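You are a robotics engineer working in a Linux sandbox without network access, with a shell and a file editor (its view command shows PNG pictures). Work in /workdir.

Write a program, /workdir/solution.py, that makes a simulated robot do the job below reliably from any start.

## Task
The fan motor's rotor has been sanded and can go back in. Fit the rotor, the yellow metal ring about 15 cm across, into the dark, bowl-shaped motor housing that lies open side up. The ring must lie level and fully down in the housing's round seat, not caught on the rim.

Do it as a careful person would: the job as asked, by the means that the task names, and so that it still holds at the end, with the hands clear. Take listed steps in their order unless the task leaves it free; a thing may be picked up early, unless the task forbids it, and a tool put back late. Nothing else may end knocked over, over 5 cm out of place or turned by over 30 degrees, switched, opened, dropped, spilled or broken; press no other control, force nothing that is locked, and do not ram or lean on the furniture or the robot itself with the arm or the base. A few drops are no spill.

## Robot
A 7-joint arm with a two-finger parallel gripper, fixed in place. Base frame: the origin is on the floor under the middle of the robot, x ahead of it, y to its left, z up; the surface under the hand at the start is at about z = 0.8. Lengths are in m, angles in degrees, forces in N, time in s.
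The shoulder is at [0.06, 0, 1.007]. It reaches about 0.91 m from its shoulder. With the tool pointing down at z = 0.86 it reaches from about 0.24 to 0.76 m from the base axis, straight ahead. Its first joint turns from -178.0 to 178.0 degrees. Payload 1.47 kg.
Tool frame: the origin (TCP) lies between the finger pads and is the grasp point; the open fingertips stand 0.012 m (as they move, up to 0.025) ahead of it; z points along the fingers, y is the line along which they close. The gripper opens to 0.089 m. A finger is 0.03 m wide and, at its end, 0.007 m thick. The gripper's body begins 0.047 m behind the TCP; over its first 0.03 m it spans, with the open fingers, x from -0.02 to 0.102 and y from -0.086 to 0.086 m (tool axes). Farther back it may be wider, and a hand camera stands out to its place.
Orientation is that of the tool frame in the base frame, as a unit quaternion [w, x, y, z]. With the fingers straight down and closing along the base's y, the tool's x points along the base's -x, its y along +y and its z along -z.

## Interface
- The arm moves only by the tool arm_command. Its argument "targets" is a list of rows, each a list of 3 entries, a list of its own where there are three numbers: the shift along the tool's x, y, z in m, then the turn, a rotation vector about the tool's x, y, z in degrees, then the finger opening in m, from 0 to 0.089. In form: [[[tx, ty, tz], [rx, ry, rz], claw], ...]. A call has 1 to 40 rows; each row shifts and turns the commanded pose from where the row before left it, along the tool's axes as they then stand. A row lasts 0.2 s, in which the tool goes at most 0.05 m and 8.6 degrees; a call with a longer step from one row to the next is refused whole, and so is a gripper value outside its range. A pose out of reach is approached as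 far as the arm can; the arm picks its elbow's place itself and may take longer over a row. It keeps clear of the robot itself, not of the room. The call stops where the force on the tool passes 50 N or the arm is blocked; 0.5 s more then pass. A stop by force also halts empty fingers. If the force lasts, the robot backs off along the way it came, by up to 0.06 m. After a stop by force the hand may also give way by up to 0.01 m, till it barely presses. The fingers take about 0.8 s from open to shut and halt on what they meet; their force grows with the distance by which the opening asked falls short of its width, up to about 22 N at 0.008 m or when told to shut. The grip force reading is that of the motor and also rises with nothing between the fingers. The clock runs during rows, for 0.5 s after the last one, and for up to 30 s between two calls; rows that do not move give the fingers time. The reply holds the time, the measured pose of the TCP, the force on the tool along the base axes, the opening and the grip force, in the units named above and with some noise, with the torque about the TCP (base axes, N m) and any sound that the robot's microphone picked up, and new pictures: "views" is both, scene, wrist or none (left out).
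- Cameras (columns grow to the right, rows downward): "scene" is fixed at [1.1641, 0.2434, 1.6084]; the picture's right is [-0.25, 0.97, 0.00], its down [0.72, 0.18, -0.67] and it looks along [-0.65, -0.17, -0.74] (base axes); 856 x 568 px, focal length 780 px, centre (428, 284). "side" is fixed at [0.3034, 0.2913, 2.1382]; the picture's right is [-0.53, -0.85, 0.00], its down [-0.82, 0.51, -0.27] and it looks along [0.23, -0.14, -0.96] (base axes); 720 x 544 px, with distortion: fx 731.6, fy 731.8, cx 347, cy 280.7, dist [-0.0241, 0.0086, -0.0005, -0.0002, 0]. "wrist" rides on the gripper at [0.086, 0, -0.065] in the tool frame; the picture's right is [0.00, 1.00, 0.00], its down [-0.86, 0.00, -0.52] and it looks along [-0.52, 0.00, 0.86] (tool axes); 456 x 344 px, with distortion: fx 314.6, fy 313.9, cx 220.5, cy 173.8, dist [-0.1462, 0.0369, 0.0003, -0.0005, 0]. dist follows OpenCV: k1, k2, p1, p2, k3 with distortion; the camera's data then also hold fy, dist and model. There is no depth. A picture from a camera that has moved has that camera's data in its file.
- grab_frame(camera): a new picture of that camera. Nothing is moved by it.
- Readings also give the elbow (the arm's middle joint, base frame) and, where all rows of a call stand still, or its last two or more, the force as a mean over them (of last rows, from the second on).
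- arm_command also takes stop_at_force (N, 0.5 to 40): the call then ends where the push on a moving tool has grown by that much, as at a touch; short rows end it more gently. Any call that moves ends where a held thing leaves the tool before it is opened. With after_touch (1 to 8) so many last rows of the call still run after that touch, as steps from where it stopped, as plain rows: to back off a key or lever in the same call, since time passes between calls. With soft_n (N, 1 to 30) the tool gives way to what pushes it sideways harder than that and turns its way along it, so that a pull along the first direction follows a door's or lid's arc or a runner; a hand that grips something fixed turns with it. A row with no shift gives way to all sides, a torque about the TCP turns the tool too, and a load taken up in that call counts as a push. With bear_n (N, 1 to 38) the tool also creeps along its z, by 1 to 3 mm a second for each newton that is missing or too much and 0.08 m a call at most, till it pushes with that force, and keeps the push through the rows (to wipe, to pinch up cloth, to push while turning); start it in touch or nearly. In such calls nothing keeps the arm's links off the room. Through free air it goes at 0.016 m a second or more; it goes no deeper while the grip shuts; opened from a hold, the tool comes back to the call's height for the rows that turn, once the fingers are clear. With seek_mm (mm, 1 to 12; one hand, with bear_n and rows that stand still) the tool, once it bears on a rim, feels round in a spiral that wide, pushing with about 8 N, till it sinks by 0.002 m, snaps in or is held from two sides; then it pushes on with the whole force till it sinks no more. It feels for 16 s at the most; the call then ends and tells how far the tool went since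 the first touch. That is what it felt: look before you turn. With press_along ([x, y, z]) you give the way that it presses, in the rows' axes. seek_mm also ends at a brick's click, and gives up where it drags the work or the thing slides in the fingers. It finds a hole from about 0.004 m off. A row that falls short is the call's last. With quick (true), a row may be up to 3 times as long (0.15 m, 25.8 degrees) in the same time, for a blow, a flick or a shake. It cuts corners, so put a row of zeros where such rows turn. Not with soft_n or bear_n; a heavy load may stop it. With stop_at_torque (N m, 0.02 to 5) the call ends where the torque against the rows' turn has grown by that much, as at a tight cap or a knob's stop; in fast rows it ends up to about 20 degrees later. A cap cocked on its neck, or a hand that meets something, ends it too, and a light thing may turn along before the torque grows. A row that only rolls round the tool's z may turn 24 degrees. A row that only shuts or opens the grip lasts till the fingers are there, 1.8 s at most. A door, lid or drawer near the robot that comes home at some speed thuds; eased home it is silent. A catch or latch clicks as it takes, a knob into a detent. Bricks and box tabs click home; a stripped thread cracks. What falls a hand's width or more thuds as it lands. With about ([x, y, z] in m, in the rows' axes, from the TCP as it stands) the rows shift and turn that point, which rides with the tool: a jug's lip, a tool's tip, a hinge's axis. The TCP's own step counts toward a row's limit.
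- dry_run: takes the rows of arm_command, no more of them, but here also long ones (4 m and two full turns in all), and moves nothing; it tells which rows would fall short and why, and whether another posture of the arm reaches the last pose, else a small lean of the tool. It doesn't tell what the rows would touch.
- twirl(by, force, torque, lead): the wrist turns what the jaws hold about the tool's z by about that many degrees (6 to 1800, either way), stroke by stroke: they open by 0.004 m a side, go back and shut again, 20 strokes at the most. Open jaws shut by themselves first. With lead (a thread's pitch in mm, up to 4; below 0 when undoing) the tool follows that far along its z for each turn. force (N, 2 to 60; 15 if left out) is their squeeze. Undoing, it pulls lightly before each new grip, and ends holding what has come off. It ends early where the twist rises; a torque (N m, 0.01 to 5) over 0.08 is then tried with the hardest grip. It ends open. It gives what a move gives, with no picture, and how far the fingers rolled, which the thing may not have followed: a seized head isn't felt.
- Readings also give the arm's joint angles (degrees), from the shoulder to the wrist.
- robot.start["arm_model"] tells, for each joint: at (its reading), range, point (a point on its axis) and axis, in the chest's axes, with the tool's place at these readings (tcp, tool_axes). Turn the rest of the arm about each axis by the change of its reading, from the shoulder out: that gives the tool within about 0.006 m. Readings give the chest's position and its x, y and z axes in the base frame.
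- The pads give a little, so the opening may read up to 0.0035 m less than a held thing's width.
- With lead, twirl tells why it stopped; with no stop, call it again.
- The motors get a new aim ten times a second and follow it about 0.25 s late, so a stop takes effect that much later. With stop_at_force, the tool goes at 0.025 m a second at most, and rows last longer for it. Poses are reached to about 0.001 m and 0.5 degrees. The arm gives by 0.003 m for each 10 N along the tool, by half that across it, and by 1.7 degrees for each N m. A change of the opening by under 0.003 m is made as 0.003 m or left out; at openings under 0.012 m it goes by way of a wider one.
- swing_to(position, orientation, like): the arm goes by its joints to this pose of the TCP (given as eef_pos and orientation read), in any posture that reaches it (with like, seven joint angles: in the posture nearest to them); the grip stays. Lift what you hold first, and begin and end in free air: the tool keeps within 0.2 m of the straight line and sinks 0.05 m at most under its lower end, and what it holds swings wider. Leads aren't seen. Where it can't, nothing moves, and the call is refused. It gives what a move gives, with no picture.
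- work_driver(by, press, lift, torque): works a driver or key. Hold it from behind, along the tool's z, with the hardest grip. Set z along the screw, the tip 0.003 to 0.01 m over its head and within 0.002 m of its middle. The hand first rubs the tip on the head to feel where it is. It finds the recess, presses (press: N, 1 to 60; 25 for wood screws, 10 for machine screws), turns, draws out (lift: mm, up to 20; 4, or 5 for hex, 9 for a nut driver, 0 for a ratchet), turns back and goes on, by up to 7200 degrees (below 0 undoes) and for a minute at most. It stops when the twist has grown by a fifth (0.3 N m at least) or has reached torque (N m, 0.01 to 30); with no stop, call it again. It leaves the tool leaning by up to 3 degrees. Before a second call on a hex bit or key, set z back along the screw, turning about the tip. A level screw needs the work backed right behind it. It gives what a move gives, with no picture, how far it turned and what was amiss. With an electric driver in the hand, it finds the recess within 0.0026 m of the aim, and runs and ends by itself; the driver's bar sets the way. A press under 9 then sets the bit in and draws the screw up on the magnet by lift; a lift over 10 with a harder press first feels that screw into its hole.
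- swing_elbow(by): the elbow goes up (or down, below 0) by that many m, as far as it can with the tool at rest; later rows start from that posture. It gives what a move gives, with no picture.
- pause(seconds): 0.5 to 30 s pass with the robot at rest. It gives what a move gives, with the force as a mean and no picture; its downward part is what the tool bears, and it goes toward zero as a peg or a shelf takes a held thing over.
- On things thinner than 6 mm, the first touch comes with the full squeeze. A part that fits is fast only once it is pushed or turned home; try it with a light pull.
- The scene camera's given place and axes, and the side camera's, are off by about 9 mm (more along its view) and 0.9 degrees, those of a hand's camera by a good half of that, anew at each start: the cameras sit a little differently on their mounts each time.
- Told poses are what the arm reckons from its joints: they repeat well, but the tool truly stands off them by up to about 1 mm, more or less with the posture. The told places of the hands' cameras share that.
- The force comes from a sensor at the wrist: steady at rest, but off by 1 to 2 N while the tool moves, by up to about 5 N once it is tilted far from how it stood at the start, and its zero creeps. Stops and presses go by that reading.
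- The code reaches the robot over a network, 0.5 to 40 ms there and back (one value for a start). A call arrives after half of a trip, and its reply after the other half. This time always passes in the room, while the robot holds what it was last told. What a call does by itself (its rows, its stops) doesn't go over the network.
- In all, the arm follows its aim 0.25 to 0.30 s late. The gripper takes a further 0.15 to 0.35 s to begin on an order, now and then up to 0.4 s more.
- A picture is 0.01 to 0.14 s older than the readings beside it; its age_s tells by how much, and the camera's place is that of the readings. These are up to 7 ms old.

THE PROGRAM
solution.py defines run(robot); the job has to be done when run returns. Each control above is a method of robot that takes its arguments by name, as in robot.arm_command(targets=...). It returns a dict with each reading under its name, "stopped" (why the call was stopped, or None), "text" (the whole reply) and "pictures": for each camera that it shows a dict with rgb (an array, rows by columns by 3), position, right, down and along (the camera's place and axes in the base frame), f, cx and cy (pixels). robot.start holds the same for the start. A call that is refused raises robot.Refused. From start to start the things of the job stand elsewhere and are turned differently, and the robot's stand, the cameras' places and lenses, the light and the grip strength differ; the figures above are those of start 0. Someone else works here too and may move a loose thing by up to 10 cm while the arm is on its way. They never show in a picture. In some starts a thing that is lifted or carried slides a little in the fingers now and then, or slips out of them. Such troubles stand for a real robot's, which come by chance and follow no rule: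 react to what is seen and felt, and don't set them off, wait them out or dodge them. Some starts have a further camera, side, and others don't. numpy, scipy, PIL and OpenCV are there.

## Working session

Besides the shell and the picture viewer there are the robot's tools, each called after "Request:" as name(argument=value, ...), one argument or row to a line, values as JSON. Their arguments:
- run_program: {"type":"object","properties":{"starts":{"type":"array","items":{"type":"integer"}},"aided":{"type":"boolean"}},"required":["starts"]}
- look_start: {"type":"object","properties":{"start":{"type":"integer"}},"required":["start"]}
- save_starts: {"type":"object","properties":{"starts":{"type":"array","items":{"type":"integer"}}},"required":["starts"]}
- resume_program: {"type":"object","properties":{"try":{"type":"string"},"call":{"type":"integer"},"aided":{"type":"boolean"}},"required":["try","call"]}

Start 0 reads:
time: 0.0
eef_pos: [0.3842, 0.2576, 1.1318]
orientation: [0.0, -0.001, 1.0, -0.001]
ft_force: [0.0, 0.0, 0.0]
ft_torque: [0.0, 0.0, 0.0]
gripper_width: 0.0888
finger_force: 0.0
joint angles: [40.9, -11.1, -2.1, 101.7, -0.5, 89.5, -141.2]
elbow: [0.057, -0.0051, 1.3051]
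chest position: [-0.0, -0.0001, 1.0071]
chest axes: [[1.0, 0.0004, 0.0], [-0.0004, 1.0, 0.0], [0.0, 0.0, 1.0]]
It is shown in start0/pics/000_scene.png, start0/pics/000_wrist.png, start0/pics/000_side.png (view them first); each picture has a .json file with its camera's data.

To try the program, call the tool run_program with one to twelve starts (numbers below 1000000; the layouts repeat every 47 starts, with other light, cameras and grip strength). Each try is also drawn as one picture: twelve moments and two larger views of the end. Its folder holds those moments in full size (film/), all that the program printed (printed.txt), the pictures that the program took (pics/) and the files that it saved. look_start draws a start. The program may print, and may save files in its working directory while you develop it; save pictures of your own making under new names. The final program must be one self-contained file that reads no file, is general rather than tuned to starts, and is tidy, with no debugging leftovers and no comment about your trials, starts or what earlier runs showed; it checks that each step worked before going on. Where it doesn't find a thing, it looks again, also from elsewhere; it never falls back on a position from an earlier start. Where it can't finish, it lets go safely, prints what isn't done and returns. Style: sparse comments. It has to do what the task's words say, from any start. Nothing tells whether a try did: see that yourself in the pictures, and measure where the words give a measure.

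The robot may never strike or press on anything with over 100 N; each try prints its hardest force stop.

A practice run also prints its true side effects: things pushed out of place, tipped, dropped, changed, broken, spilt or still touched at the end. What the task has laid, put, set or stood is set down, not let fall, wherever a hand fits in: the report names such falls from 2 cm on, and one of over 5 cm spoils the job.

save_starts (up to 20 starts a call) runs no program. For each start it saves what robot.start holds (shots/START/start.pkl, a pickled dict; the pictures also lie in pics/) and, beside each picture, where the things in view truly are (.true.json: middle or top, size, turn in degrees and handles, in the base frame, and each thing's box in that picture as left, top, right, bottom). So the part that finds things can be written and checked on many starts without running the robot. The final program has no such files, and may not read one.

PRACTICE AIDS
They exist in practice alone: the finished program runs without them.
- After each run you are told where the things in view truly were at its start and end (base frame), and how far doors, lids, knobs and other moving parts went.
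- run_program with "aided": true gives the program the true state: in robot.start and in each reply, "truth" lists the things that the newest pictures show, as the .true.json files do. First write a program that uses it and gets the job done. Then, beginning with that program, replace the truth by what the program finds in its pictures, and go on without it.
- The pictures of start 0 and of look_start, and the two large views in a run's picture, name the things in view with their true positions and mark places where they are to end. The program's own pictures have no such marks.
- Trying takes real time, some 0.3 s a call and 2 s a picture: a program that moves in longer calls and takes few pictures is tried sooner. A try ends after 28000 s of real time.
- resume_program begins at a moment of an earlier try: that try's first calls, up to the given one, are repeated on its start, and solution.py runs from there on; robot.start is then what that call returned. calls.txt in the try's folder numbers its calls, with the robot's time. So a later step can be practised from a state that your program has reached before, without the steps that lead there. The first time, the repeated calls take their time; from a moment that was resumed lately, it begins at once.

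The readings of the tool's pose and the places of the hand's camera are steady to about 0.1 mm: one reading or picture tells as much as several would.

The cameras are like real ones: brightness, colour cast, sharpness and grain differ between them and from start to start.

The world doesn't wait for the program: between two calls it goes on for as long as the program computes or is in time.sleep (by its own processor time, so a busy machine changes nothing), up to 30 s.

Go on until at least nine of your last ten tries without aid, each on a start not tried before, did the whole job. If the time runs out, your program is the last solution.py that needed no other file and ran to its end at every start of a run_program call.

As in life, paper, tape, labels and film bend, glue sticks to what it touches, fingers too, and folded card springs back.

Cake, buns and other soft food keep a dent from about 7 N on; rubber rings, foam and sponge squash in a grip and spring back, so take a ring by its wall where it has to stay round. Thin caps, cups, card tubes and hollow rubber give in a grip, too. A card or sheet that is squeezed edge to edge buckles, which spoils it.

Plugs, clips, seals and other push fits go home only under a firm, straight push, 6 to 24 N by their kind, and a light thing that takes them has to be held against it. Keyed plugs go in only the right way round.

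```bash
cd /workdir; ls -laR . | head -50; cat start0/pics/*.json
```

```text
.:
total 16
drwxr-xr-x  4 agent agent 4096 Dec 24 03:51 .
drwxr-xr-x 22 root  root  4096 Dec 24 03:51 ..
drwxr-xr-x  2 agent agent 4096 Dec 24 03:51 pics
drwxr-xr-x  3 agent agent 4096 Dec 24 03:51 start0

./pics:
total 8
drwxr-xr-x 2 agent agent 4096 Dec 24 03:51 .
drwxr-xr-x 4 agent agent 4096 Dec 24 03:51 ..

./start0:
total 12
drwxr-xr-x 3 agent agent 4096 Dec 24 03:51 .
drwxr-xr-x 4 agent agent 4096 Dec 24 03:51 ..
drwxr-xr-x 2 agent agent 4096 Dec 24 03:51 pics

./start0/pics:
total 1632
drwxr-xr-x 2 agent agent   4096 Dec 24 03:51 .
drwxr-xr-x 3 agent agent   4096 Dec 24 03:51 ..
-rw-r--r-- 1 agent agent    197 Jan  1  1970 000_scene.json
-rw-r--r-- 1 agent agent 792694 Jan  1  1970 000_scene.png
-rw-r--r-- 1 agent agent    278 Jan  1  1970 000_side.json
-rw-r--r-- 1 agent agent 608009 Jan  1  1970 000_side.png
-rw-r--r-- 1 agent agent    275 Jan  1  1970 000_wrist.json
-rw-r--r-- 1 agent agent 241910 Jan  1  1970 000_wrist.png
{"position": [1.1641, 0.2434, 1.6084], "right": [-0.2466, 0.9691, 0.0], "down": [0.7202, 0.1833, -0.6691], "along": [-0.6484, -0.165, -0.7432], "f": 780.3, "cx": 428.0, "cy": 284.0, "age_s": 0.076}{"position": [0.3034, 0.2913, 2.1382], "right": [-0.5256, -0.8507, 0.0], "down": [-0.8184, 0.5057, -0.2731], "along": [0.2323, -0.1435, -0.962], "f": 731.6, "cx": 347.0, "cy": 280.7, "fy": 731.8, "dist": [-0.0241, 0.0086, -0.0005, -0.0002, 0], "model": "radial", "age_s": 0.059}{"position": [0.2982, 0.2567, 1.1965], "right": [-0.0015, 1.0, -0.0011], "down": [0.8558, 0.0019, 0.5174], "along": [0.5174, -0.0002, -0.8558], "f": 314.6, "cx": 220.5, "cy": 173.8, "fy": 313.9, "dist": [-0.1462, 0.0369, 0.0003, -0.0005, 0], "model": "radial", "age_s": 0.04}
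```

View /workdir/start0/pics/000_scene.png

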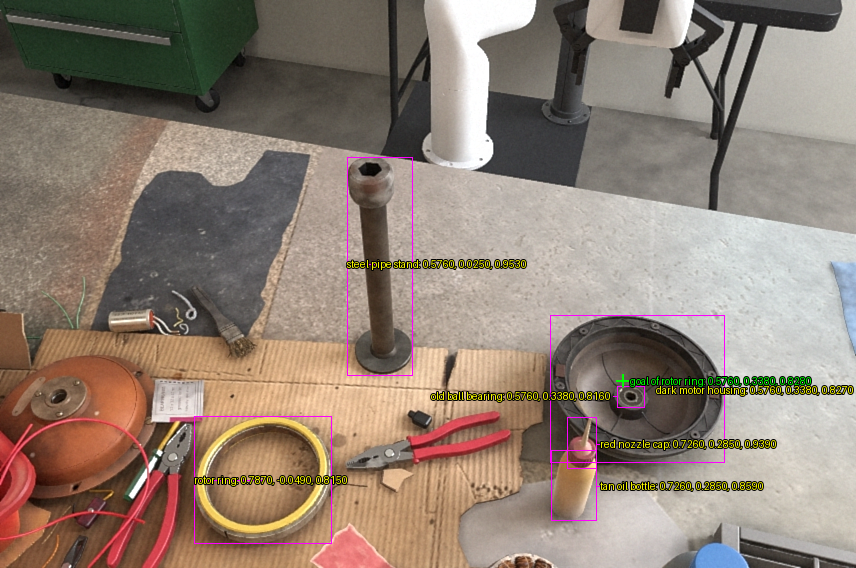

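View /workdir/start0/pics/000_wrist.png

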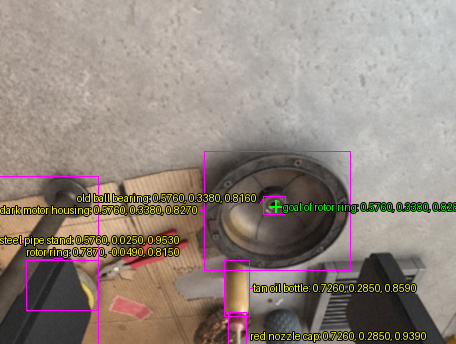

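View /workdir/start0/pics/000_side.png

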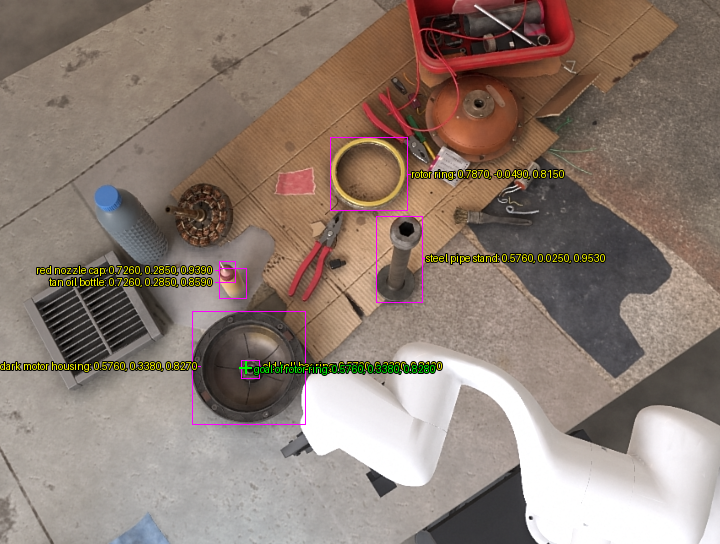

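Request:
save_starts(
  starts=[0,1,2,3,4,5,6,7,8,9,10,11,12,13,14,15,16,17,18,19],
)

```text
shots/0: start.pkl, pics/000_scene.true.json, pics/000_wrist.true.json, pics/000_side.true.json
shots/1: start.pkl, pics/000_scene.true.json, pics/000_wrist.true.json, pics/000_side.true.json
shots/2: start.pkl, pics/000_scene.true.json, pics/000_wrist.true.json, pics/000_side.true.json
shots/3: start.pkl, pics/000_scene.true.json, pics/000_wrist.true.json, pics/000_side.true.json
shots/4: start.pkl, pics/000_scene.true.json, pics/000_wrist.true.json, pics/000_side.true.json
shots/5: start.pkl, pics/000_scene.true.json, pics/000_wrist.true.json, pics/000_side.true.json
shots/6: start.pkl, pics/000_scene.true.json, pics/000_wrist.true.json, pics/000_side.true.json
shots/7: start.pkl, pics/000_scene.true.json, pics/000_wrist.true.json, pics/000_side.true.json
shots/8: start.pkl, pics/000_scene.true.json, pics/000_wrist.true.json, pics/000_side.true.json
shots/9: start.pkl, pics/000_scene.true.json, pics/000_wrist.true.json, pics/000_side.true.json
shots/10: start.pkl, pics/000_scene.true.json, pics/000_wrist.true.json, pics/000_side.true.json
shots/11: start.pkl, pics/000_scene.true.json, pics/000_wrist.true.json, pics/000_side.true.json
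shots/12: start.pkl, pics/000_scene.true.json, pics/000_wrist.true.json, pics/000_side.true.json
shots/13: start.pkl, pics/000_scene.true.json, pics/000_wrist.true.json, pics/000_side.true.json
shots/14: start.pkl, pics/000_scene.true.json, pics/000_wrist.true.json, pics/000_side.true.json
shots/15: start.pkl, pics/000_scene.true.json, pics/000_wrist.true.json, pics/000_side.true.json
shots/16: start.pkl, pics/000_scene.true.json, pics/000_wrist.true.json, pics/000_side.true.json
shots/17: start.pkl, pics/000_scene.true.json, pics/000_wrist.true.json, pics/000_side.true.json
shots/18: start.pkl, pics/000_scene.true.json, pics/000_wrist.true.json, pics/000_side.true.json
shots/19: start.pkl, pics/000_scene.true.json, pics/000_wrist.true.json, pics/000_side.true.json
```

```bash
cd /workdir; ls shots/0/pics; cat shots/0/pics/000_scene.true.json; echo; python3 -c "
import pickle
d=pickle.load(open('shots/0/start.pkl','rb'))
for k,v in d.items():
    if k=='pictures':
        for c,p in v.items(): print(c,{a:(b if a!='rgb' else b.shape) for a,b in p.items()})
    else: print(k,repr(v))
"; python3 -V; python3 -c "import cv2,scipy,numpy;print(cv2.__version__,scipy.__version__,numpy.__version__)"; nproc; pip list 2>/dev/null
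```

```text
000_scene.json
000_scene.png
000_scene.true.json
000_side.json
000_side.png
000_side.true.json
000_wrist.json
000_wrist.png
000_wrist.true.json
{"time_s": 0.0, "things": [{"name": "rotor ring", "centre": [0.787, -0.049, 0.815], "size": [0.15, 0.15, 0.024], "yaw": 90.0, "tilt": 0, "foot_top_z": [0.803, 0.827], "box": [194, 416, 331, 543]}, {"name": "rotor seat of the housing", "top": [0.576, 0.338, 0.828], "size": [0.153, 0.153], "yaw": 90.0}, {"name": "steel pipe stand", "centre": [0.576, 0.025, 0.953], "size": [0.074, 0.073, 0.3], "yaw": 90.0, "tilt": 0, "foot_top_z": [0.803, 1.103], "handles": [[0.576, 0.025, 0.953]], "box": [347, 157, 412, 375]}, {"name": "dark motor housing", "centre": [0.576, 0.338, 0.827], "size": [0.2, 0.196, 0.055], "yaw": 90.0, "tilt": 0, "foot_top_z": [0.8, 0.855], "box": [550, 315, 724, 462]}, {"name": "old ball bearing", "centre": [0.576, 0.338, 0.816], "size": [0.032, 0.03, 0.01], "yaw": 90.0, "tilt": 0, "foot_top_z": [0.811, 0.821], "box": [617, 386, 644, 407]}, {"name": "red nozzle cap", "centre": [0.726, 0.285, 0.939], "size": [0.026, 0.026, 0.07], "yaw": 90.0, "tilt": 0, "foot_top_z": [0.904, 0.974], "box": [567, 417, 596, 468]}, {"name": "tan oil bottle", "centre": [0.726, 0.285, 0.859], "size": [0.037, 0.037, 0.118], "yaw": 90.0, "tilt": 0, "foot_top_z": [0.8, 0.918], "box": [551, 450, 596, 520]}]}
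stopped None
text 'time: 0.0\neef_pos: [0.3842, 0.2576, 1.1318]\norientation: [0.0, -0.001, 1.0, -0.001]\nft_force: [0.0, 0.0, 0.0]\nft_torque: [0.0, 0.0, 0.0]\ngripper_width: 0.0888\nfinger_force: 0.0\njoint angles: [40.9, -11.1, -2.1, 101.7, -0.5, 89.5, -141.2]\nelbow: [0.057, -0.0051, 1.3051]\nchest position: [-0.0, -0.0001, 1.0071]\nchest axes: [[1.0, 0.0004, 0.0], [-0.0004, 1.0, 0.0], [0.0, 0.0, 1.0]]'
time 0.0
eef_pos [0.3842, 0.2576, 1.1318]
orientation [0.0, -0.001, 1.0, -0.001]
ft_force [0.0, 0.0, 0.0]
ft_torque [0.0, 0.0, 0.0]
gripper_width 0.0888
finger_force 0.0
joint angles [40.9, -11.1, -2.1, 101.7, -0.5, 89.5, -141.2]
elbow [0.057, -0.0051, 1.3051]
chest position [-0.0, -0.0001, 1.0071]
chest axes [[1.0, 0.0004, 0.0], [-0.0004, 1.0, 0.0], [0.0, 0.0, 1.0]]
scene {'position': array([1.1641, 0.2434, 1.6084]), 'right': array([-0.2466,  0.9691,  0.    ]), 'down': array([ 0.7202,  0.1833, -0.6691]), 'along': array([-0.6484, -0.165 , -0.7432]), 'f': 780.3, 'cx': 428.0, 'cy': 284.0, 'age_s': 0.076, 'rgb': (568, 856, 3)}
wrist {'position': array([0.2982, 0.2567, 1.1965]), 'right': array([-0.0015,  1.    , -0.0011]), 'down': array([0.8558, 0.0019, 0.5174]), 'along': array([ 5.174e-01, -2.000e-04, -8.558e-01]), 'f': 314.6, 'cx': 220.5, 'cy': 173.8, 'fy': 313.9, 'dist': array([-0.1462,  0.0369,  0.0003, -0.0005,  0.    ]), 'model': 'radial', 'age_s': 0.04, 'rgb': (344, 456, 3)}
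side {'position': array([0.3034, 0.2913, 2.1382]), 'right': array([-0.5256, -0.8507,  0.    ]), 'down': array([-0.8184,  0.5057, -0.2731]), 'along': array([ 0.2323, -0.1435, -0.962 ]), 'f': 731.6, 'cx': 347.0, 'cy': 280.7, 'fy': 731.8, 'dist': array([-0.0241,  0.0086, -0.0005, -0.0002,  0.    ]), 'model': 'radial', 'age_s': 0.059, 'rgb': (544, 720, 3)}
arm_model {'at': [40.87, -11.14, -2.07, 101.69, -0.45, 89.46, -141.2], 'range': [[-175.0, 175.0], [-116.0, 118.0], [-175.0, 175.0], [-3.0, 181.0], [-175.0, 175.0], [-95.0, 178.0], [-175.0, 175.0]], 'point': [[0.06, 0.0, 0.0], [0.06, 0.0, 0.0], [0.0172, -0.037, 0.2875], [0.0574, -0.0048, 0.2976], [0.325, 0.2101, 0.3718], [0.325, 0.2101, 0.3718], [0.3842, 0.2577, 0.2747]], 'axis': [[0.0, 0.0, 1.0], [-0.6544, 0.7562, 0.0], [-0.1461, -0.1264, 0.9812], [-0.6272, 0.7788, 0.007], [0.7788, 0.6273, -0.0098], [-0.6273, 0.7788, -0.0009], [0.0003, -0.0009, -1.0]], 'slides': [False, False, False, False, False, False, False], 'tcp': [0.3843, 0.2575, 0.1249], 'tool_axes': [[-1.0, -0.0009, -0.0003], [-0.0009, 1.0, -0.0009], [0.0003, -0.0009, -1.0]]}
Python 3.13.15
4.12.0 1.16.1 2.3.5
2
```

Request:
save_starts(
  starts=[20,21,22,23,24,25,26,27,28,29,30,31,32,33,34,35],
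)

```text
shots/20: start.pkl, pics/000_scene.true.json, pics/000_wrist.true.json, pics/000_side.true.json
shots/21: start.pkl, pics/000_scene.true.json, pics/000_wrist.true.json, pics/000_side.true.json
shots/22: start.pkl, pics/000_scene.true.json, pics/000_wrist.true.json, pics/000_side.true.json
shots/23: start.pkl, pics/000_scene.true.json, pics/000_wrist.true.json, pics/000_side.true.json
shots/24: start.pkl, pics/000_scene.true.json, pics/000_wrist.true.json, pics/000_side.true.json
shots/25: start.pkl, pics/000_scene.true.json, pics/000_wrist.true.json, pics/000_side.true.json
shots/26: start.pkl, pics/000_scene.true.json, pics/000_wrist.true.json, pics/000_side.true.json
shots/27: start.pkl, pics/000_scene.true.json, pics/000_wrist.true.json, pics/000_side.true.json
shots/28: start.pkl, pics/000_scene.true.json, pics/000_wrist.true.json, pics/000_side.true.json
shots/29: start.pkl, pics/000_scene.true.json, pics/000_wrist.true.json, pics/000_side.true.json
shots/30: start.pkl, pics/000_scene.true.json, pics/000_wrist.true.json, pics/000_side.true.json
shots/31: start.pkl, pics/000_scene.true.json, pics/000_wrist.true.json, pics/000_side.true.json
shots/32: start.pkl, pics/000_scene.true.json, pics/000_wrist.true.json, pics/000_side.true.json
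shots/33: start.pkl, pics/000_scene.true.json, pics/000_wrist.true.json, pics/000_side.true.json
shots/34: start.pkl, pics/000_scene.true.json, pics/000_wrist.true.json, pics/000_side.true.json
shots/35: start.pkl, pics/000_scene.true.json, pics/000_wrist.true.json, pics/000_side.true.json
```

```bash
cd /workdir; cat > lst.py <<'E'
import pickle,json,glob,os,numpy as np
for s in sorted(int(x) for x in os.listdir('shots')):
    d=pickle.load(open(f'shots/{s}/start.pkl','rb'))
    T={}
    for f in glob.glob(f'shots/{s}/pics/*.true.json'):
        for t in json.load(open(f))['things']: T[t['name']]=t
    g=lambda n:(T[n].get('centre') or T[n].get('top')) if n in T else None
    print(s,'ring',g('rotor ring'),T['rotor ring']['size'],'r%.2f'%np.hypot(*g('rotor ring')[:2]),'hous',g('dark motor housing'),T['dark motor housing']['size'],T['dark motor housing']['yaw'],'seat',T['rotor seat of the housing']['size'][0],g('rotor seat of the housing')[2],'pipe',g('steel pipe stand'),'oil',g('tan oil bottle'),'eef',d['eef_pos'],list(d['pictures']), set(T)-{'rotor ring','dark motor housing','rotor seat of the housing','steel pipe stand','tan oil bottle','red nozzle cap','old ball bearing'})
E
python3 lst.py
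```

```text
0 ring [0.787, -0.049, 0.815] [0.15, 0.15, 0.024] r0.79 hous [0.576, 0.338, 0.827] [0.2, 0.196, 0.055] 90.0 seat 0.153 0.828 pipe [0.576, 0.025, 0.953] oil [0.726, 0.285, 0.859] eef [0.3842, 0.2576, 1.1318] ['scene', 'wrist', 'side'] set()
1 ring [0.051, -0.787, 0.815] [0.15, 0.15, 0.024] r0.79 hous [0.438, -0.576, 0.827] [0.2, 0.196, 0.055] 0.0 seat 0.153 0.828 pipe [0.125, -0.576, 0.953] oil [0.385, -0.726, 0.859] eef [0.2017, -0.4329, 1.1359] ['scene', 'wrist', 'side'] {'red combination pliers', 'bare copper offcut', 'jaw of the red combination pliers', 'white wire curl', 'black taped joint'}Traceback (most recent call last):
  File "/workdir/lst.py", line 8, in <module>
    print(s,'ring',g('rotor ring'),T['rotor ring']['size'],'r%.2f'%np.hypot(*g('rotor ring')[:2]),'hous',g('dark motor housing'),T['dark motor housing']['size'],T['dark motor housing']['yaw'],'seat',T['rotor seat of the housing']['size'][0],g('rotor seat of the housing')[2],'pipe',g('steel pipe stand'),'oil',g('tan oil bottle'),'eef',d['eef_pos'],list(d['pictures']), set(T)-{'rotor ring','dark motor housing','rotor seat of the housing','steel pipe stand','tan oil bottle','red nozzle cap','old ball bearing'})
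                                                                                                                                 ~^^^^^^^^^^^^^^^^^^^^^^
KeyError: 'dark motor housing'
```

```bash
cd /workdir; cat > lst.py <<'E'
import pickle,json,glob,os,numpy as np
for s in sorted(int(x) for x in os.listdir('shots')):
    d=pickle.load(open(f'shots/{s}/start.pkl','rb'))
    T={}
    for f in glob.glob(f'shots/{s}/pics/*.true.json'):
        for t in json.load(open(f))['things']: T[t['name']]=t
    print(s,'eef',d['eef_pos'],d['orientation'],d['chest position'],list(d['pictures']))
    for n,t in T.items():
        if any(k in n for k in ('ring','hous','pipe','oil')) and 'bearing' not in n:
            c=t.get('centre') or t.get('top')
            print('    ',n,c,'r%.2f'%np.hypot(*c[:2]),t['size'],t['yaw'],t.get('tilt'))
    print('    ',[n for n in T if not any(k in n for k in ('ring','hous','pipe','oil'))])
E
python3 lst.py
```

```text
0 eef [0.3842, 0.2576, 1.1318] [0.0, -0.001, 1.0, -0.001] [-0.0, -0.0001, 1.0071] ['scene', 'wrist', 'side']
     rotor ring [0.787, -0.049, 0.815] r0.79 [0.15, 0.15, 0.024] 90.0 0
     rotor seat of the housing [0.576, 0.338, 0.828] r0.67 [0.153, 0.153] 90.0 None
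     steel pipe stand [0.576, 0.025, 0.953] r0.58 [0.074, 0.073, 0.3] 90.0 0
     dark motor housing [0.576, 0.338, 0.827] r0.67 [0.2, 0.196, 0.055] 90.0 0
     tan oil bottle [0.726, 0.285, 0.859] r0.78 [0.037, 0.037, 0.118] 90.0 0
     ['red nozzle cap']
1 eef [0.2017, -0.4329, 1.1359] [0.0, 0.0, 1.0, 0.0] [0.0, -0.0001, 1.0069] ['scene', 'wrist', 'side']
     rotor ring [0.051, -0.787, 0.815] r0.79 [0.15, 0.15, 0.024] 0.0 0
     rotor seat of the housing [0.438, -0.576, 0.828] r0.72 [0.153, 0.153] 0.0 None
     steel pipe stand [0.125, -0.576, 0.953] r0.59 [0.074, 0.073, 0.3] 0.0 0
     dark motor housing [0.438, -0.576, 0.827] r0.72 [0.2, 0.196, 0.055] 0.0 0
     tan oil bottle [0.385, -0.726, 0.859] r0.82 [0.037, 0.037, 0.118] 0.0 0
     ['black taped joint', 'red nozzle cap', 'red combination pliers', 'white wire curl', 'jaw of the red combination pliers', 'bare copper offcut']
2 eef [0.3553, -0.1959, 1.1152] [0.0, 0.001, 1.0, 0.0] [0.0001, 0.0001, 1.0069] ['scene', 'wrist', 'side']
     rotor ring [0.001, -0.787, 0.815] r0.79 [0.15, 0.15, 0.024] 0.0 0
     rotor seat of the housing [0.388, -0.576, 0.828] r0.69 [0.153, 0.153] 0.0 None
     []
3 eef [0.3151, -0.0568, 1.1464] [0.0, 0.0, 1.0, 0.0] [0.0001, 0.0001, 1.0069] ['scene', 'wrist', 'side']
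     rotor ring [0.787, -0.049, 0.815] r0.79 [0.15, 0.15, 0.024] 90.0 0
     rotor seat of the housing [0.576, 0.338, 0.828] r0.67 [0.153, 0.153] 90.0 None
     steel pipe stand [0.576, 0.025, 0.953] r0.58 [0.074, 0.073, 0.3] 90.0 0
     []
4 eef [0.2597, -0.2648, 1.0985] [0.0, -0.001, 1.0, -0.001] [-0.0001, -0.0, 1.007] ['scene', 'wrist', 'side']
     rotor ring [0.051, -0.787, 0.815] r0.79 [0.15, 0.15, 0.024] 0.0 0
     rotor seat of the housing [0.438, -0.576, 0.828] r0.72 [0.153, 0.153] 0.0 None
     steel pipe stand [0.125, -0.576, 0.953] r0.59 [0.074, 0.073, 0.3] 0.0 0
     []
5 eef [-0.1909, -0.3974, 1.0536] [0.0, 0.0, 1.0, 0.0] [0.0, -0.0001, 1.007] ['scene', 'wrist', 'side']
     rotor ring [0.001, -0.787, 0.815] r0.79 [0.15, 0.15, 0.024] 0.0 0
     rotor seat of the housing [0.388, -0.576, 0.828] r0.69 [0.153, 0.153] 0.0 None
     steel pipe stand [0.075, -0.576, 0.953] r0.58 [0.074, 0.073, 0.3] 0.0 0Traceback (most recent call last):
  File "/workdir/lst.py", line 11, in <module>
    print('    ',n,c,'r%.2f'%np.hypot(*c[:2]),t['size'],t['yaw'],t.get('tilt'))
                                              ~^^^^^^^^
KeyError: 'size'
```

```bash
cd /workdir; cat > mont.py <<'E'
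import cv2,sys,numpy as np
def mont(files,out,w=480,cols=4,labels=None):
    ims=[]
    h=int(w*0.72)
    for i,f in enumerate(files):
        im=cv2.imread(f) if isinstance(f,str) else f
        if im is None: im=np.zeros((h,w,3),np.uint8)
        s=min(w/im.shape[1],h/im.shape[0]); im=cv2.resize(im,None,fx=s,fy=s,interpolation=cv2.INTER_AREA if s<1 else cv2.INTER_CUBIC)
        c=np.zeros((h,w,3),np.uint8); c[:im.shape[0],:im.shape[1]]=im[:h,:w]
        cv2.putText(c,str(labels[i]) if labels else (f[-28:] if isinstance(f,str) else str(i)),(3,14),0,0.5,(0,255,0),1)
        ims.append(c)
    while len(ims)%cols: ims.append(np.zeros((h,w,3),np.uint8))
    cv2.imwrite(out,np.vstack([np.hstack(ims[i:i+cols]) for i in range(0,len(ims),cols)]))
E
python3 -c "
from mont import *
for c in ('scene','side','wrist'):
  mont([f'shots/{s}/pics/000_{c}.png' for s in range(16)],f'/tmp/m_{c}.png')
"
```

```text
(no output)
```

View /tmp/m_scene.png

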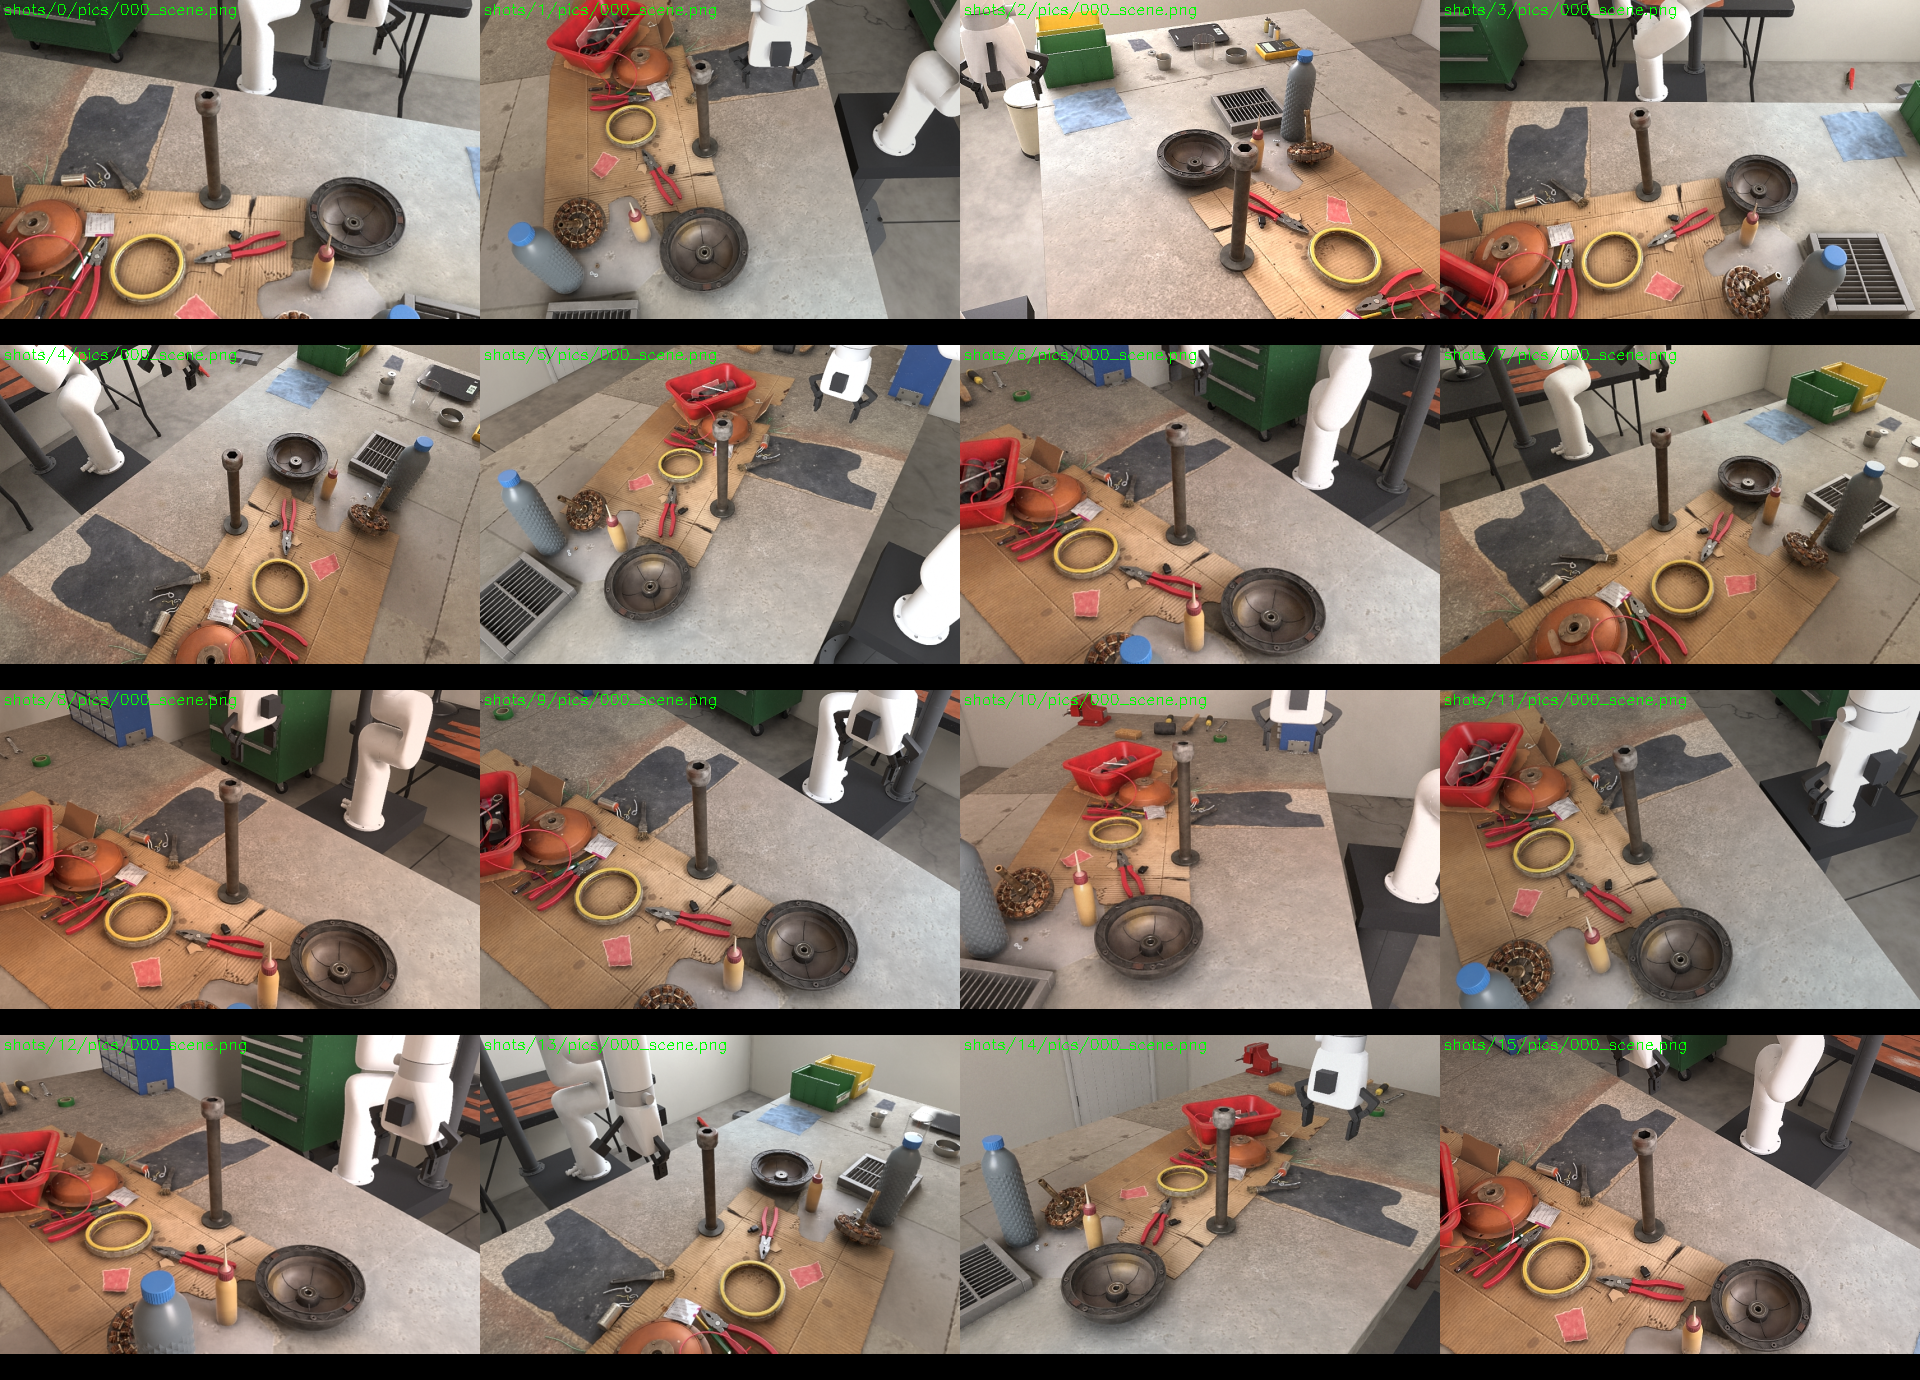

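```bash
cd /workdir; cat > lst.py <<'E'
import pickle,json,glob,os,numpy as np
al={}
for s in sorted(int(x) for x in os.listdir('shots')):
    d=pickle.load(open(f'shots/{s}/start.pkl','rb'))
    T={}
    for f in glob.glob(f'shots/{s}/pics/*.true.json'):
        for t in json.load(open(f))['things']: T[t['name']]=t; al.setdefault(t['name'],(s,t))
    g=lambda n:(T[n].get('centre') or T[n].get('top')) if n in T else None
    print(s,'eef',np.round(d['eef_pos'],2),np.round(d['orientation'],1),len(d['pictures']),'ring',g('rotor ring'),T['rotor ring']['yaw'],'seat',g('rotor seat of the housing'),'pipe',g('steel pipe stand'),np.round(d['joint angles']).astype(int))
for n,(s,t) in al.items():
    t=dict(t);t.pop('box',None);print(s,t)
E
python3 lst.py
```

```text
0 eef [0.38 0.26 1.13] [ 0. -0.  1. -0.] 3 ring [0.787, -0.049, 0.815] 90.0 seat [0.576, 0.338, 0.828] pipe [0.576, 0.025, 0.953] [  41  -11   -2  102    0   90 -141]
1 eef [ 0.2  -0.43  1.14] [0. 0. 1. 0.] 3 ring [0.051, -0.787, 0.815] 0.0 seat [0.438, -0.576, 0.828] pipe [0.125, -0.576, 0.953] [-70  -3  -2  92   0  90 108]
2 eef [ 0.36 -0.2   1.12] [0. 0. 1. 0.] 3 ring [0.001, -0.787, 0.815] 0.0 seat [0.388, -0.576, 0.828] pipe None [-35 -23   1 115   0  88 146]
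3 eef [ 0.32 -0.06  1.15] [0. 0. 1. 0.] 3 ring [0.787, -0.049, 0.815] 90.0 seat [0.576, 0.338, 0.828] pipe [0.576, 0.025, 0.953] [-84 -56  32 118  28 111 126]
4 eef [ 0.26 -0.26  1.1 ] [ 0. -0.  1. -0.] 3 ring [0.051, -0.787, 0.815] 0.0 seat [0.438, -0.576, 0.828] pipe [0.125, -0.576, 0.953] [-52 -28   0 122   0  86 127]
5 eef [-0.19 -0.4   1.05] [0. 0. 1. 0.] 3 ring [0.001, -0.787, 0.815] 0.0 seat [0.388, -0.576, 0.828] pipe [0.075, -0.576, 0.953] [-122   -2    0  105    0   77   58]
6 eef [ 0.45 -0.11  1.12] [ 0. -0.  1.  0.] 3 ring [0.787, -0.049, 0.815] 90.0 seat [0.576, 0.338, 0.828] pipe [0.576, 0.025, 0.953] [-45 -14  25 105   6  88 159]
7 eef [ 0.25 -0.32  1.1 ] [0. 0. 1. 0.] 3 ring [0.051, -0.787, 0.815] 0.0 seat [0.438, -0.576, 0.828] pipe [0.125, -0.576, 0.953] [-59 -21   0 117   0  84 121]
8 eef [ 0.03 -0.47  1.13] [0. 0. 1. 0.] 3 ring [0.001, -0.787, 0.815] 0.0 seat [0.388, -0.576, 0.828] pipe [0.075, -0.576, 0.953] [-91   0  -2  90   0  90  87]
9 eef [0.36 0.25 1.12] [ 0. -0.  1.  0.] 3 ring [0.787, -0.049, 0.815] 90.0 seat [0.576, 0.338, 0.828] pipe [0.576, 0.025, 0.953] [  43  -17   -3  109   -1   88 -140]
10 eef [ 0.13 -0.35  1.12] [0. 0. 1. 0.] 3 ring [0.051, -0.787, 0.815] 0.0 seat [0.438, -0.576, 0.828] pipe [0.125, -0.576, 0.953] [-78 -23   0 115   0  88 102]
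11 eef [ 0.38 -0.3   1.14] [ 0.  0.  1. -0.] 3 ring [0.001, -0.787, 0.815] 0.0 seat [0.388, -0.576, 0.828] pipe None [-18  -6 -23  95  -2  91 139]
12 eef [0.39 0.36 1.05] [0. 0. 1. 0.] 3 ring [0.787, -0.049, 0.815] 90.0 seat [0.576, 0.338, 0.828] pipe [0.576, 0.025, 0.953] [  47    2    0  100    0   78 -133]
13 eef [ 0.01 -0.51  1.04] [0. 0. 1. 0.] 3 ring [0.051, -0.787, 0.815] 0.0 seat [0.438, -0.576, 0.828] pipe [0.125, -0.576, 0.953] [-94   6  -2  97   0  77  84]
14 eef [-0.04 -0.4   1.08] [0. 0. 1. 0.] 3 ring [0.001, -0.787, 0.815] 0.0 seat [0.388, -0.576, 0.828] pipe [0.075, -0.576, 0.953] [-104  -13    0  112    0   82   76]
15 eef [ 0.45 -0.12  1.1 ] [0. 0. 1. 0.] 3 ring [0.787, -0.049, 0.815] 90.0 seat [0.576, 0.338, 0.828] pipe [0.576, 0.025, 0.953] [-43 -15  22 110   6  84 158]
16 eef [ 0.08 -0.39  1.1 ] [ 0.  0.  1. -0.] 3 ring [0.051, -0.787, 0.815] 0.0 seat [0.438, -0.576, 0.828] pipe [0.125, -0.576, 0.953] [-87 -16   0 112   0  85  93]
17 eef [ 0.26 -0.27  1.07] [ 0. -0.  1. -0.] 3 ring [0.001, -0.787, 0.815] 0.0 seat [0.388, -0.576, 0.828] pipe [0.075, -0.576, 0.953] [-53 -29   0 127   0  81 127]
18 eef [0.39 0.02 1.05] [-0.  0.  1. -0.] 3 ring [0.787, -0.049, 0.815] 90.0 seat [0.576, 0.338, 0.828] pipe [0.576, 0.025, 0.953] [  72  -49  -46  127  -32   91 -143]
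19 eef [-0.11 -0.48  1.08] [0. 0. 1. 0.] 3 ring [0.051, -0.787, 0.815] 0.0 seat [0.438, -0.576, 0.828] pipe [0.125, -0.576, 0.953] [-109    7   -2   91    0   82   70]
20 eef [-0.23 -0.44  1.12] [ 0. -0.  1. -0.] 3 ring [0.001, -0.787, 0.815] 0.0 seat [0.388, -0.576, 0.828] pipe [0.075, -0.576, 0.953] [-123   10    0   79    0   90   57]
21 eef [ 0.46 -0.06  1.07] [ 0. -0.  1. -0.] 3 ring [0.787, -0.049, 0.815] 90.0 seat [0.576, 0.338, 0.828] pipe [0.576, 0.025, 0.953] [  77  -44  -59  112  -37   94 -155]
22 eef [ 0.23 -0.44  1.13] [0. 0. 1. 0.] 3 ring [0.051, -0.787, 0.815] 0.0 seat [0.438, -0.576, 0.828] pipe [0.125, -0.576, 0.953] [-65  -1  -4  91   0  90 111]
23 eef [ 0.33 -0.39  1.07] [ 0. -0.  1.  0.] 3 ring [0.001, -0.787, 0.815] 0.0 seat [0.388, -0.576, 0.828] pipe [0.075, -0.576, 0.953] [-55  -1   0 101   0  80 125]
24 eef [0.39 0.36 1.06] [0. 0. 1. 0.] 3 ring [0.787, -0.049, 0.815] 90.0 seat [0.576, 0.338, 0.828] pipe [0.576, 0.025, 0.953] [  46    2    1   99    0   79 -133]
25 eef [ 0.35 -0.31  1.12] [-0. -0.  1.  0.] 3 ring [0.051, -0.787, 0.815] 0.0 seat [0.438, -0.576, 0.828] pipe [0.125, -0.576, 0.953] [-22 -11 -22 103  -4  88 137]
26 eef [ 0.34 -0.26  1.14] [0. 0. 1. 0.] 3 ring [0.201, -0.787, 0.815] 0.0 seat [0.588, -0.576, 0.828] pipe [0.275, -0.576, 0.953] [-36 -16  -5 104  -2  92 139]
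27 eef [ 0.46 -0.05  1.15] [0. 0. 1. 0.] 3 ring [0.787, -0.049, 0.815] 90.0 seat [0.576, 0.338, 0.828] pipe [0.576, 0.025, 0.953] [  91  -49  -56   97  -42  110 -149]
28 eef [ 0.21 -0.42  1.12] [0. 0. 1. 0.] 3 ring [0.051, -0.787, 0.815] 0.0 seat [0.438, -0.576, 0.828] pipe [0.125, -0.576, 0.953] [-67  -5  -4  98   0  87 110]
29 eef [-0.08 -0.38  1.07] [0. 0. 1. 0.] 3 ring [0.001, -0.787, 0.815] 0.0 seat [0.388, -0.576, 0.828] pipe [0.075, -0.576, 0.953] [-110  -15    0  115    0   80   70]
30 eef [ 0.42 -0.2   1.05] [-0.  0.  1.  0.] 3 ring [0.787, -0.049, 0.815] 90.0 seat [0.576, 0.338, 0.828] pipe [0.576, 0.025, 0.953] [-38 -14   8 118   2  76 149]
31 eef [ 0.27 -0.24  1.09] [0. 0. 1. 0.] 3 ring [0.051, -0.787, 0.815] 0.0 seat [0.438, -0.576, 0.828] pipe [0.125, -0.576, 0.953] [-48 -31  -1 126   0  85 132]
32 eef [ 0.14 -0.36  1.04] [0. 0. 1. 0.] 3 ring [0.001, -0.787, 0.815] 0.0 seat [0.388, -0.576, 0.828] pipe [0.075, -0.576, 0.953] [-77 -21   0 125   0  76 103]
33 eef [ 0.4  -0.02  1.12] [ 0. -0.  1.  0.] 3 ring [0.787, -0.049, 0.815] 90.0 seat [0.576, 0.338, 0.828] pipe [0.576, 0.025, 0.953] [-91 -56  46 112  39 109 134]
34 eef [ 0.27 -0.29  1.06] [-0.  0.  1. -0.] 3 ring [0.051, -0.787, 0.815] 0.0 seat [0.438, -0.576, 0.828] pipe [0.125, -0.576, 0.953] [-53 -23  -1 123  -1  80 126]
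35 eef [-0.13 -0.43  1.09] [ 0.  0.  1. -0.] 3 ring [0.001, -0.787, 0.815] 0.0 seat [0.388, -0.576, 0.828] pipe [0.075, -0.576, 0.953] [-114   -1    0   98    0   83   66]
0 {'name': 'rotor ring', 'centre': [0.787, -0.049, 0.815], 'size': [0.15, 0.15, 0.024], 'yaw': 90.0, 'tilt': 0, 'foot_top_z': [0.803, 0.827]}
0 {'name': 'rotor seat of the housing', 'top': [0.576, 0.338, 0.828], 'size': [0.153, 0.153], 'yaw': 90.0}
0 {'name': 'steel pipe stand', 'centre': [0.576, 0.025, 0.953], 'size': [0.074, 0.073, 0.3], 'yaw': 90.0, 'tilt': 0, 'foot_top_z': [0.803, 1.103], 'handles': [[0.576, 0.025, 0.953]]}
0 {'name': 'dark motor housing', 'centre': [0.576, 0.338, 0.827], 'size': [0.2, 0.196, 0.055], 'yaw': 90.0, 'tilt': 0, 'foot_top_z': [0.8, 0.855]}
0 {'name': 'old ball bearing', 'centre': [0.576, 0.338, 0.816], 'size': [0.032, 0.03, 0.01], 'yaw': 90.0, 'tilt': 0, 'foot_top_z': [0.811, 0.821]}
0 {'name': 'red nozzle cap', 'centre': [0.726, 0.285, 0.939], 'size': [0.026, 0.026, 0.07], 'yaw': 90.0, 'tilt': 0, 'foot_top_z': [0.904, 0.974]}
0 {'name': 'tan oil bottle', 'centre': [0.726, 0.285, 0.859], 'size': [0.037, 0.037, 0.118], 'yaw': 90.0, 'tilt': 0, 'foot_top_z': [0.8, 0.918]}
1 {'name': 'black taped joint', 'centre': [0.197, -0.665, 0.809], 'size': [0.031, 0.017, 0.012], 'yaw': -15.0, 'tilt': 0, 'foot_top_z': [0.803, 0.815]}
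1 {'name': 'red combination pliers', 'centre': [0.216, -0.693, 0.81], 'size': [0.198, 0.036, 0.014], 'yaw': -148.0, 'tilt': 0, 'foot_top_z': [0.803, 0.817]}
1 {'name': 'white wire curl', 'centre': [0.204, -0.681, 0.804], 'size': [0.026, 0.021, 0.003], 'yaw': 0.0, 'tilt': 0, 'foot_top_z': [0.803, 0.806]}
1 {'name': 'jaw of the red combination pliers', 'centre': [0.234, -0.699, 0.81], 'moves': 'turns', 'axis': [0.0, 0.0, -1.0], 'pivot': [0.178, -0.722, 0.81], 'now': -0.0, 'shut_open': [0.0, 32.0]}
1 {'name': 'bare copper offcut', 'centre': [0.176, -0.708, 0.804], 'size': [0.026, 0.028, 0.002], 'yaw': 0.0, 'tilt': 0, 'foot_top_z': [0.803, 0.805]}
5 {'name': 'knotted cable stub', 'centre': [-0.215, -0.568, 0.804], 'size': [0.055, 0.044, 0.01], 'yaw': 0.0, 'tilt': 1, 'foot_top_z': [0.799, 0.809]}
5 {'name': 'old dusting brush', 'centre': [-0.155, -0.58, 0.806], 'size': [0.15, 0.03, 0.009], 'yaw': -38.0, 'tilt': 3, 'foot_top_z': [0.799, 0.814], 'handles': [[-0.175, -0.565, 0.806]]}
5 {'name': 'yellow wire offcut', 'centre': [-0.212, -0.59, 0.801], 'size': [0.022, 0.032, 0.003], 'yaw': 0.0, 'tilt': 0, 'foot_top_z': [0.8, 0.802]}
5 {'name': 'tangled white offcut', 'centre': [-0.196, -0.605, 0.801], 'size': [0.017, 0.017, 0.002], 'yaw': 0.0, 'tilt': 0, 'foot_top_z': [0.8, 0.802]}
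5 {'name': 'capacitor lead', 'centre': [-0.218, -0.61, 0.806], 'corners': [[-0.236, -0.605, 0.813], [-0.236, -0.605, 0.813], [-0.199, -0.611, 0.801], [-0.199, -0.611, 0.801]], 'top_z': 0.813}
5 {'name': 'old silver capacitor', 'centre': [-0.261, -0.619, 0.813], 'size': [0.027, 0.026, 0.052], 'yaw': -69.0, 'tilt': 90, 'foot_top_z': [0.796, 0.83]}
5 {'name': 'thin green wire', 'centre': [-0.354, -0.599, 0.801], 'corners': [[-0.376, -0.555, 0.801], [-0.376, -0.555, 0.801], [-0.332, -0.642, 0.801], [-0.332, -0.642, 0.801]], 'top_z': 0.801}
5 {'name': 'bent green wire', 'centre': [-0.376, -0.616, 0.801], 'corners': [[-0.417, -0.596, 0.801], [-0.417, -0.596, 0.801], [-0.338, -0.643, 0.801], [-0.338, -0.643, 0.801]], 'top_z': 0.801}
5 {'name': 'slotted blade screw', 'centre': [-0.284, -0.695, 0.817], 'size': [0.01, 0.01, 0.007], 'yaw': 0.0, 'tilt': 0, 'foot_top_z': [0.813, 0.82]}
5 {'name': 'torn foil wrapper', 'centre': [-0.142, -0.716, 0.813], 'corners': [[-0.13, -0.676, 0.804], [-0.181, -0.7, 0.816], [-0.154, -0.757, 0.82], [-0.103, -0.733, 0.806]], 'top_z': 0.822, 'own_corners': [[-0.154, -0.757, 0.82], [-0.103, -0.733, 0.806], [-0.13, -0.676, 0.804], [-0.181, -0.7, 0.816]], 'lies_open': 1.0}
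5 {'name': 'green wire offcut', 'centre': [-0.393, -0.675, 0.801], 'size': [0.046, 0.016, 0.003], 'yaw': 0.0, 'tilt': 0, 'foot_top_z': [0.8, 0.802]}
6 {'name': 'small hub screw', 'centre': [0.756, -0.287, 0.863], 'size': [0.008, 0.007, 0.011], 'yaw': 90.0, 'tilt': 0, 'foot_top_z': [0.858, 0.868]}
8 {'name': 'torn cardboard scrap', 'centre': [0.144, -0.748, 0.805], 'size': [0.034, 0.029, 0.003], 'yaw': 0.0, 'tilt': 0, 'foot_top_z': [0.803, 0.806]}
8 {'name': 'brown wire offcut', 'centre': [0.096, -0.774, 0.804], 'size': [0.04, 0.024, 0.003], 'yaw': 0.0, 'tilt': 0, 'foot_top_z': [0.803, 0.806]}
12 {'name': 'blue rag', 'centre': [0.34, 0.71, 0.801], 'corners': [[0.228, 0.795, 0.801], [0.253, 0.595, 0.802], [0.459, 0.617, 0.801], [0.435, 0.823, 0.801]], 'top_z': 0.807, 'own_corners': [[0.459, 0.617, 0.801], [0.435, 0.823, 0.801], [0.228, 0.795, 0.801], [0.253, 0.595, 0.802]], 'lies_open': 0.96}
19 {'name': 'round hub plate', 'centre': [-0.197, -0.778, 0.863], 'size': [0.063, 0.063, 0.004], 'yaw': 0.0, 'tilt': 0, 'foot_top_z': [0.861, 0.865]}
35 {'name': 'large cover bearing', 'centre': [-0.247, -0.778, 0.855], 'size': [0.035, 0.033, 0.011], 'yaw': 0.0, 'tilt': 0, 'foot_top_z': [0.85, 0.861]}
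```

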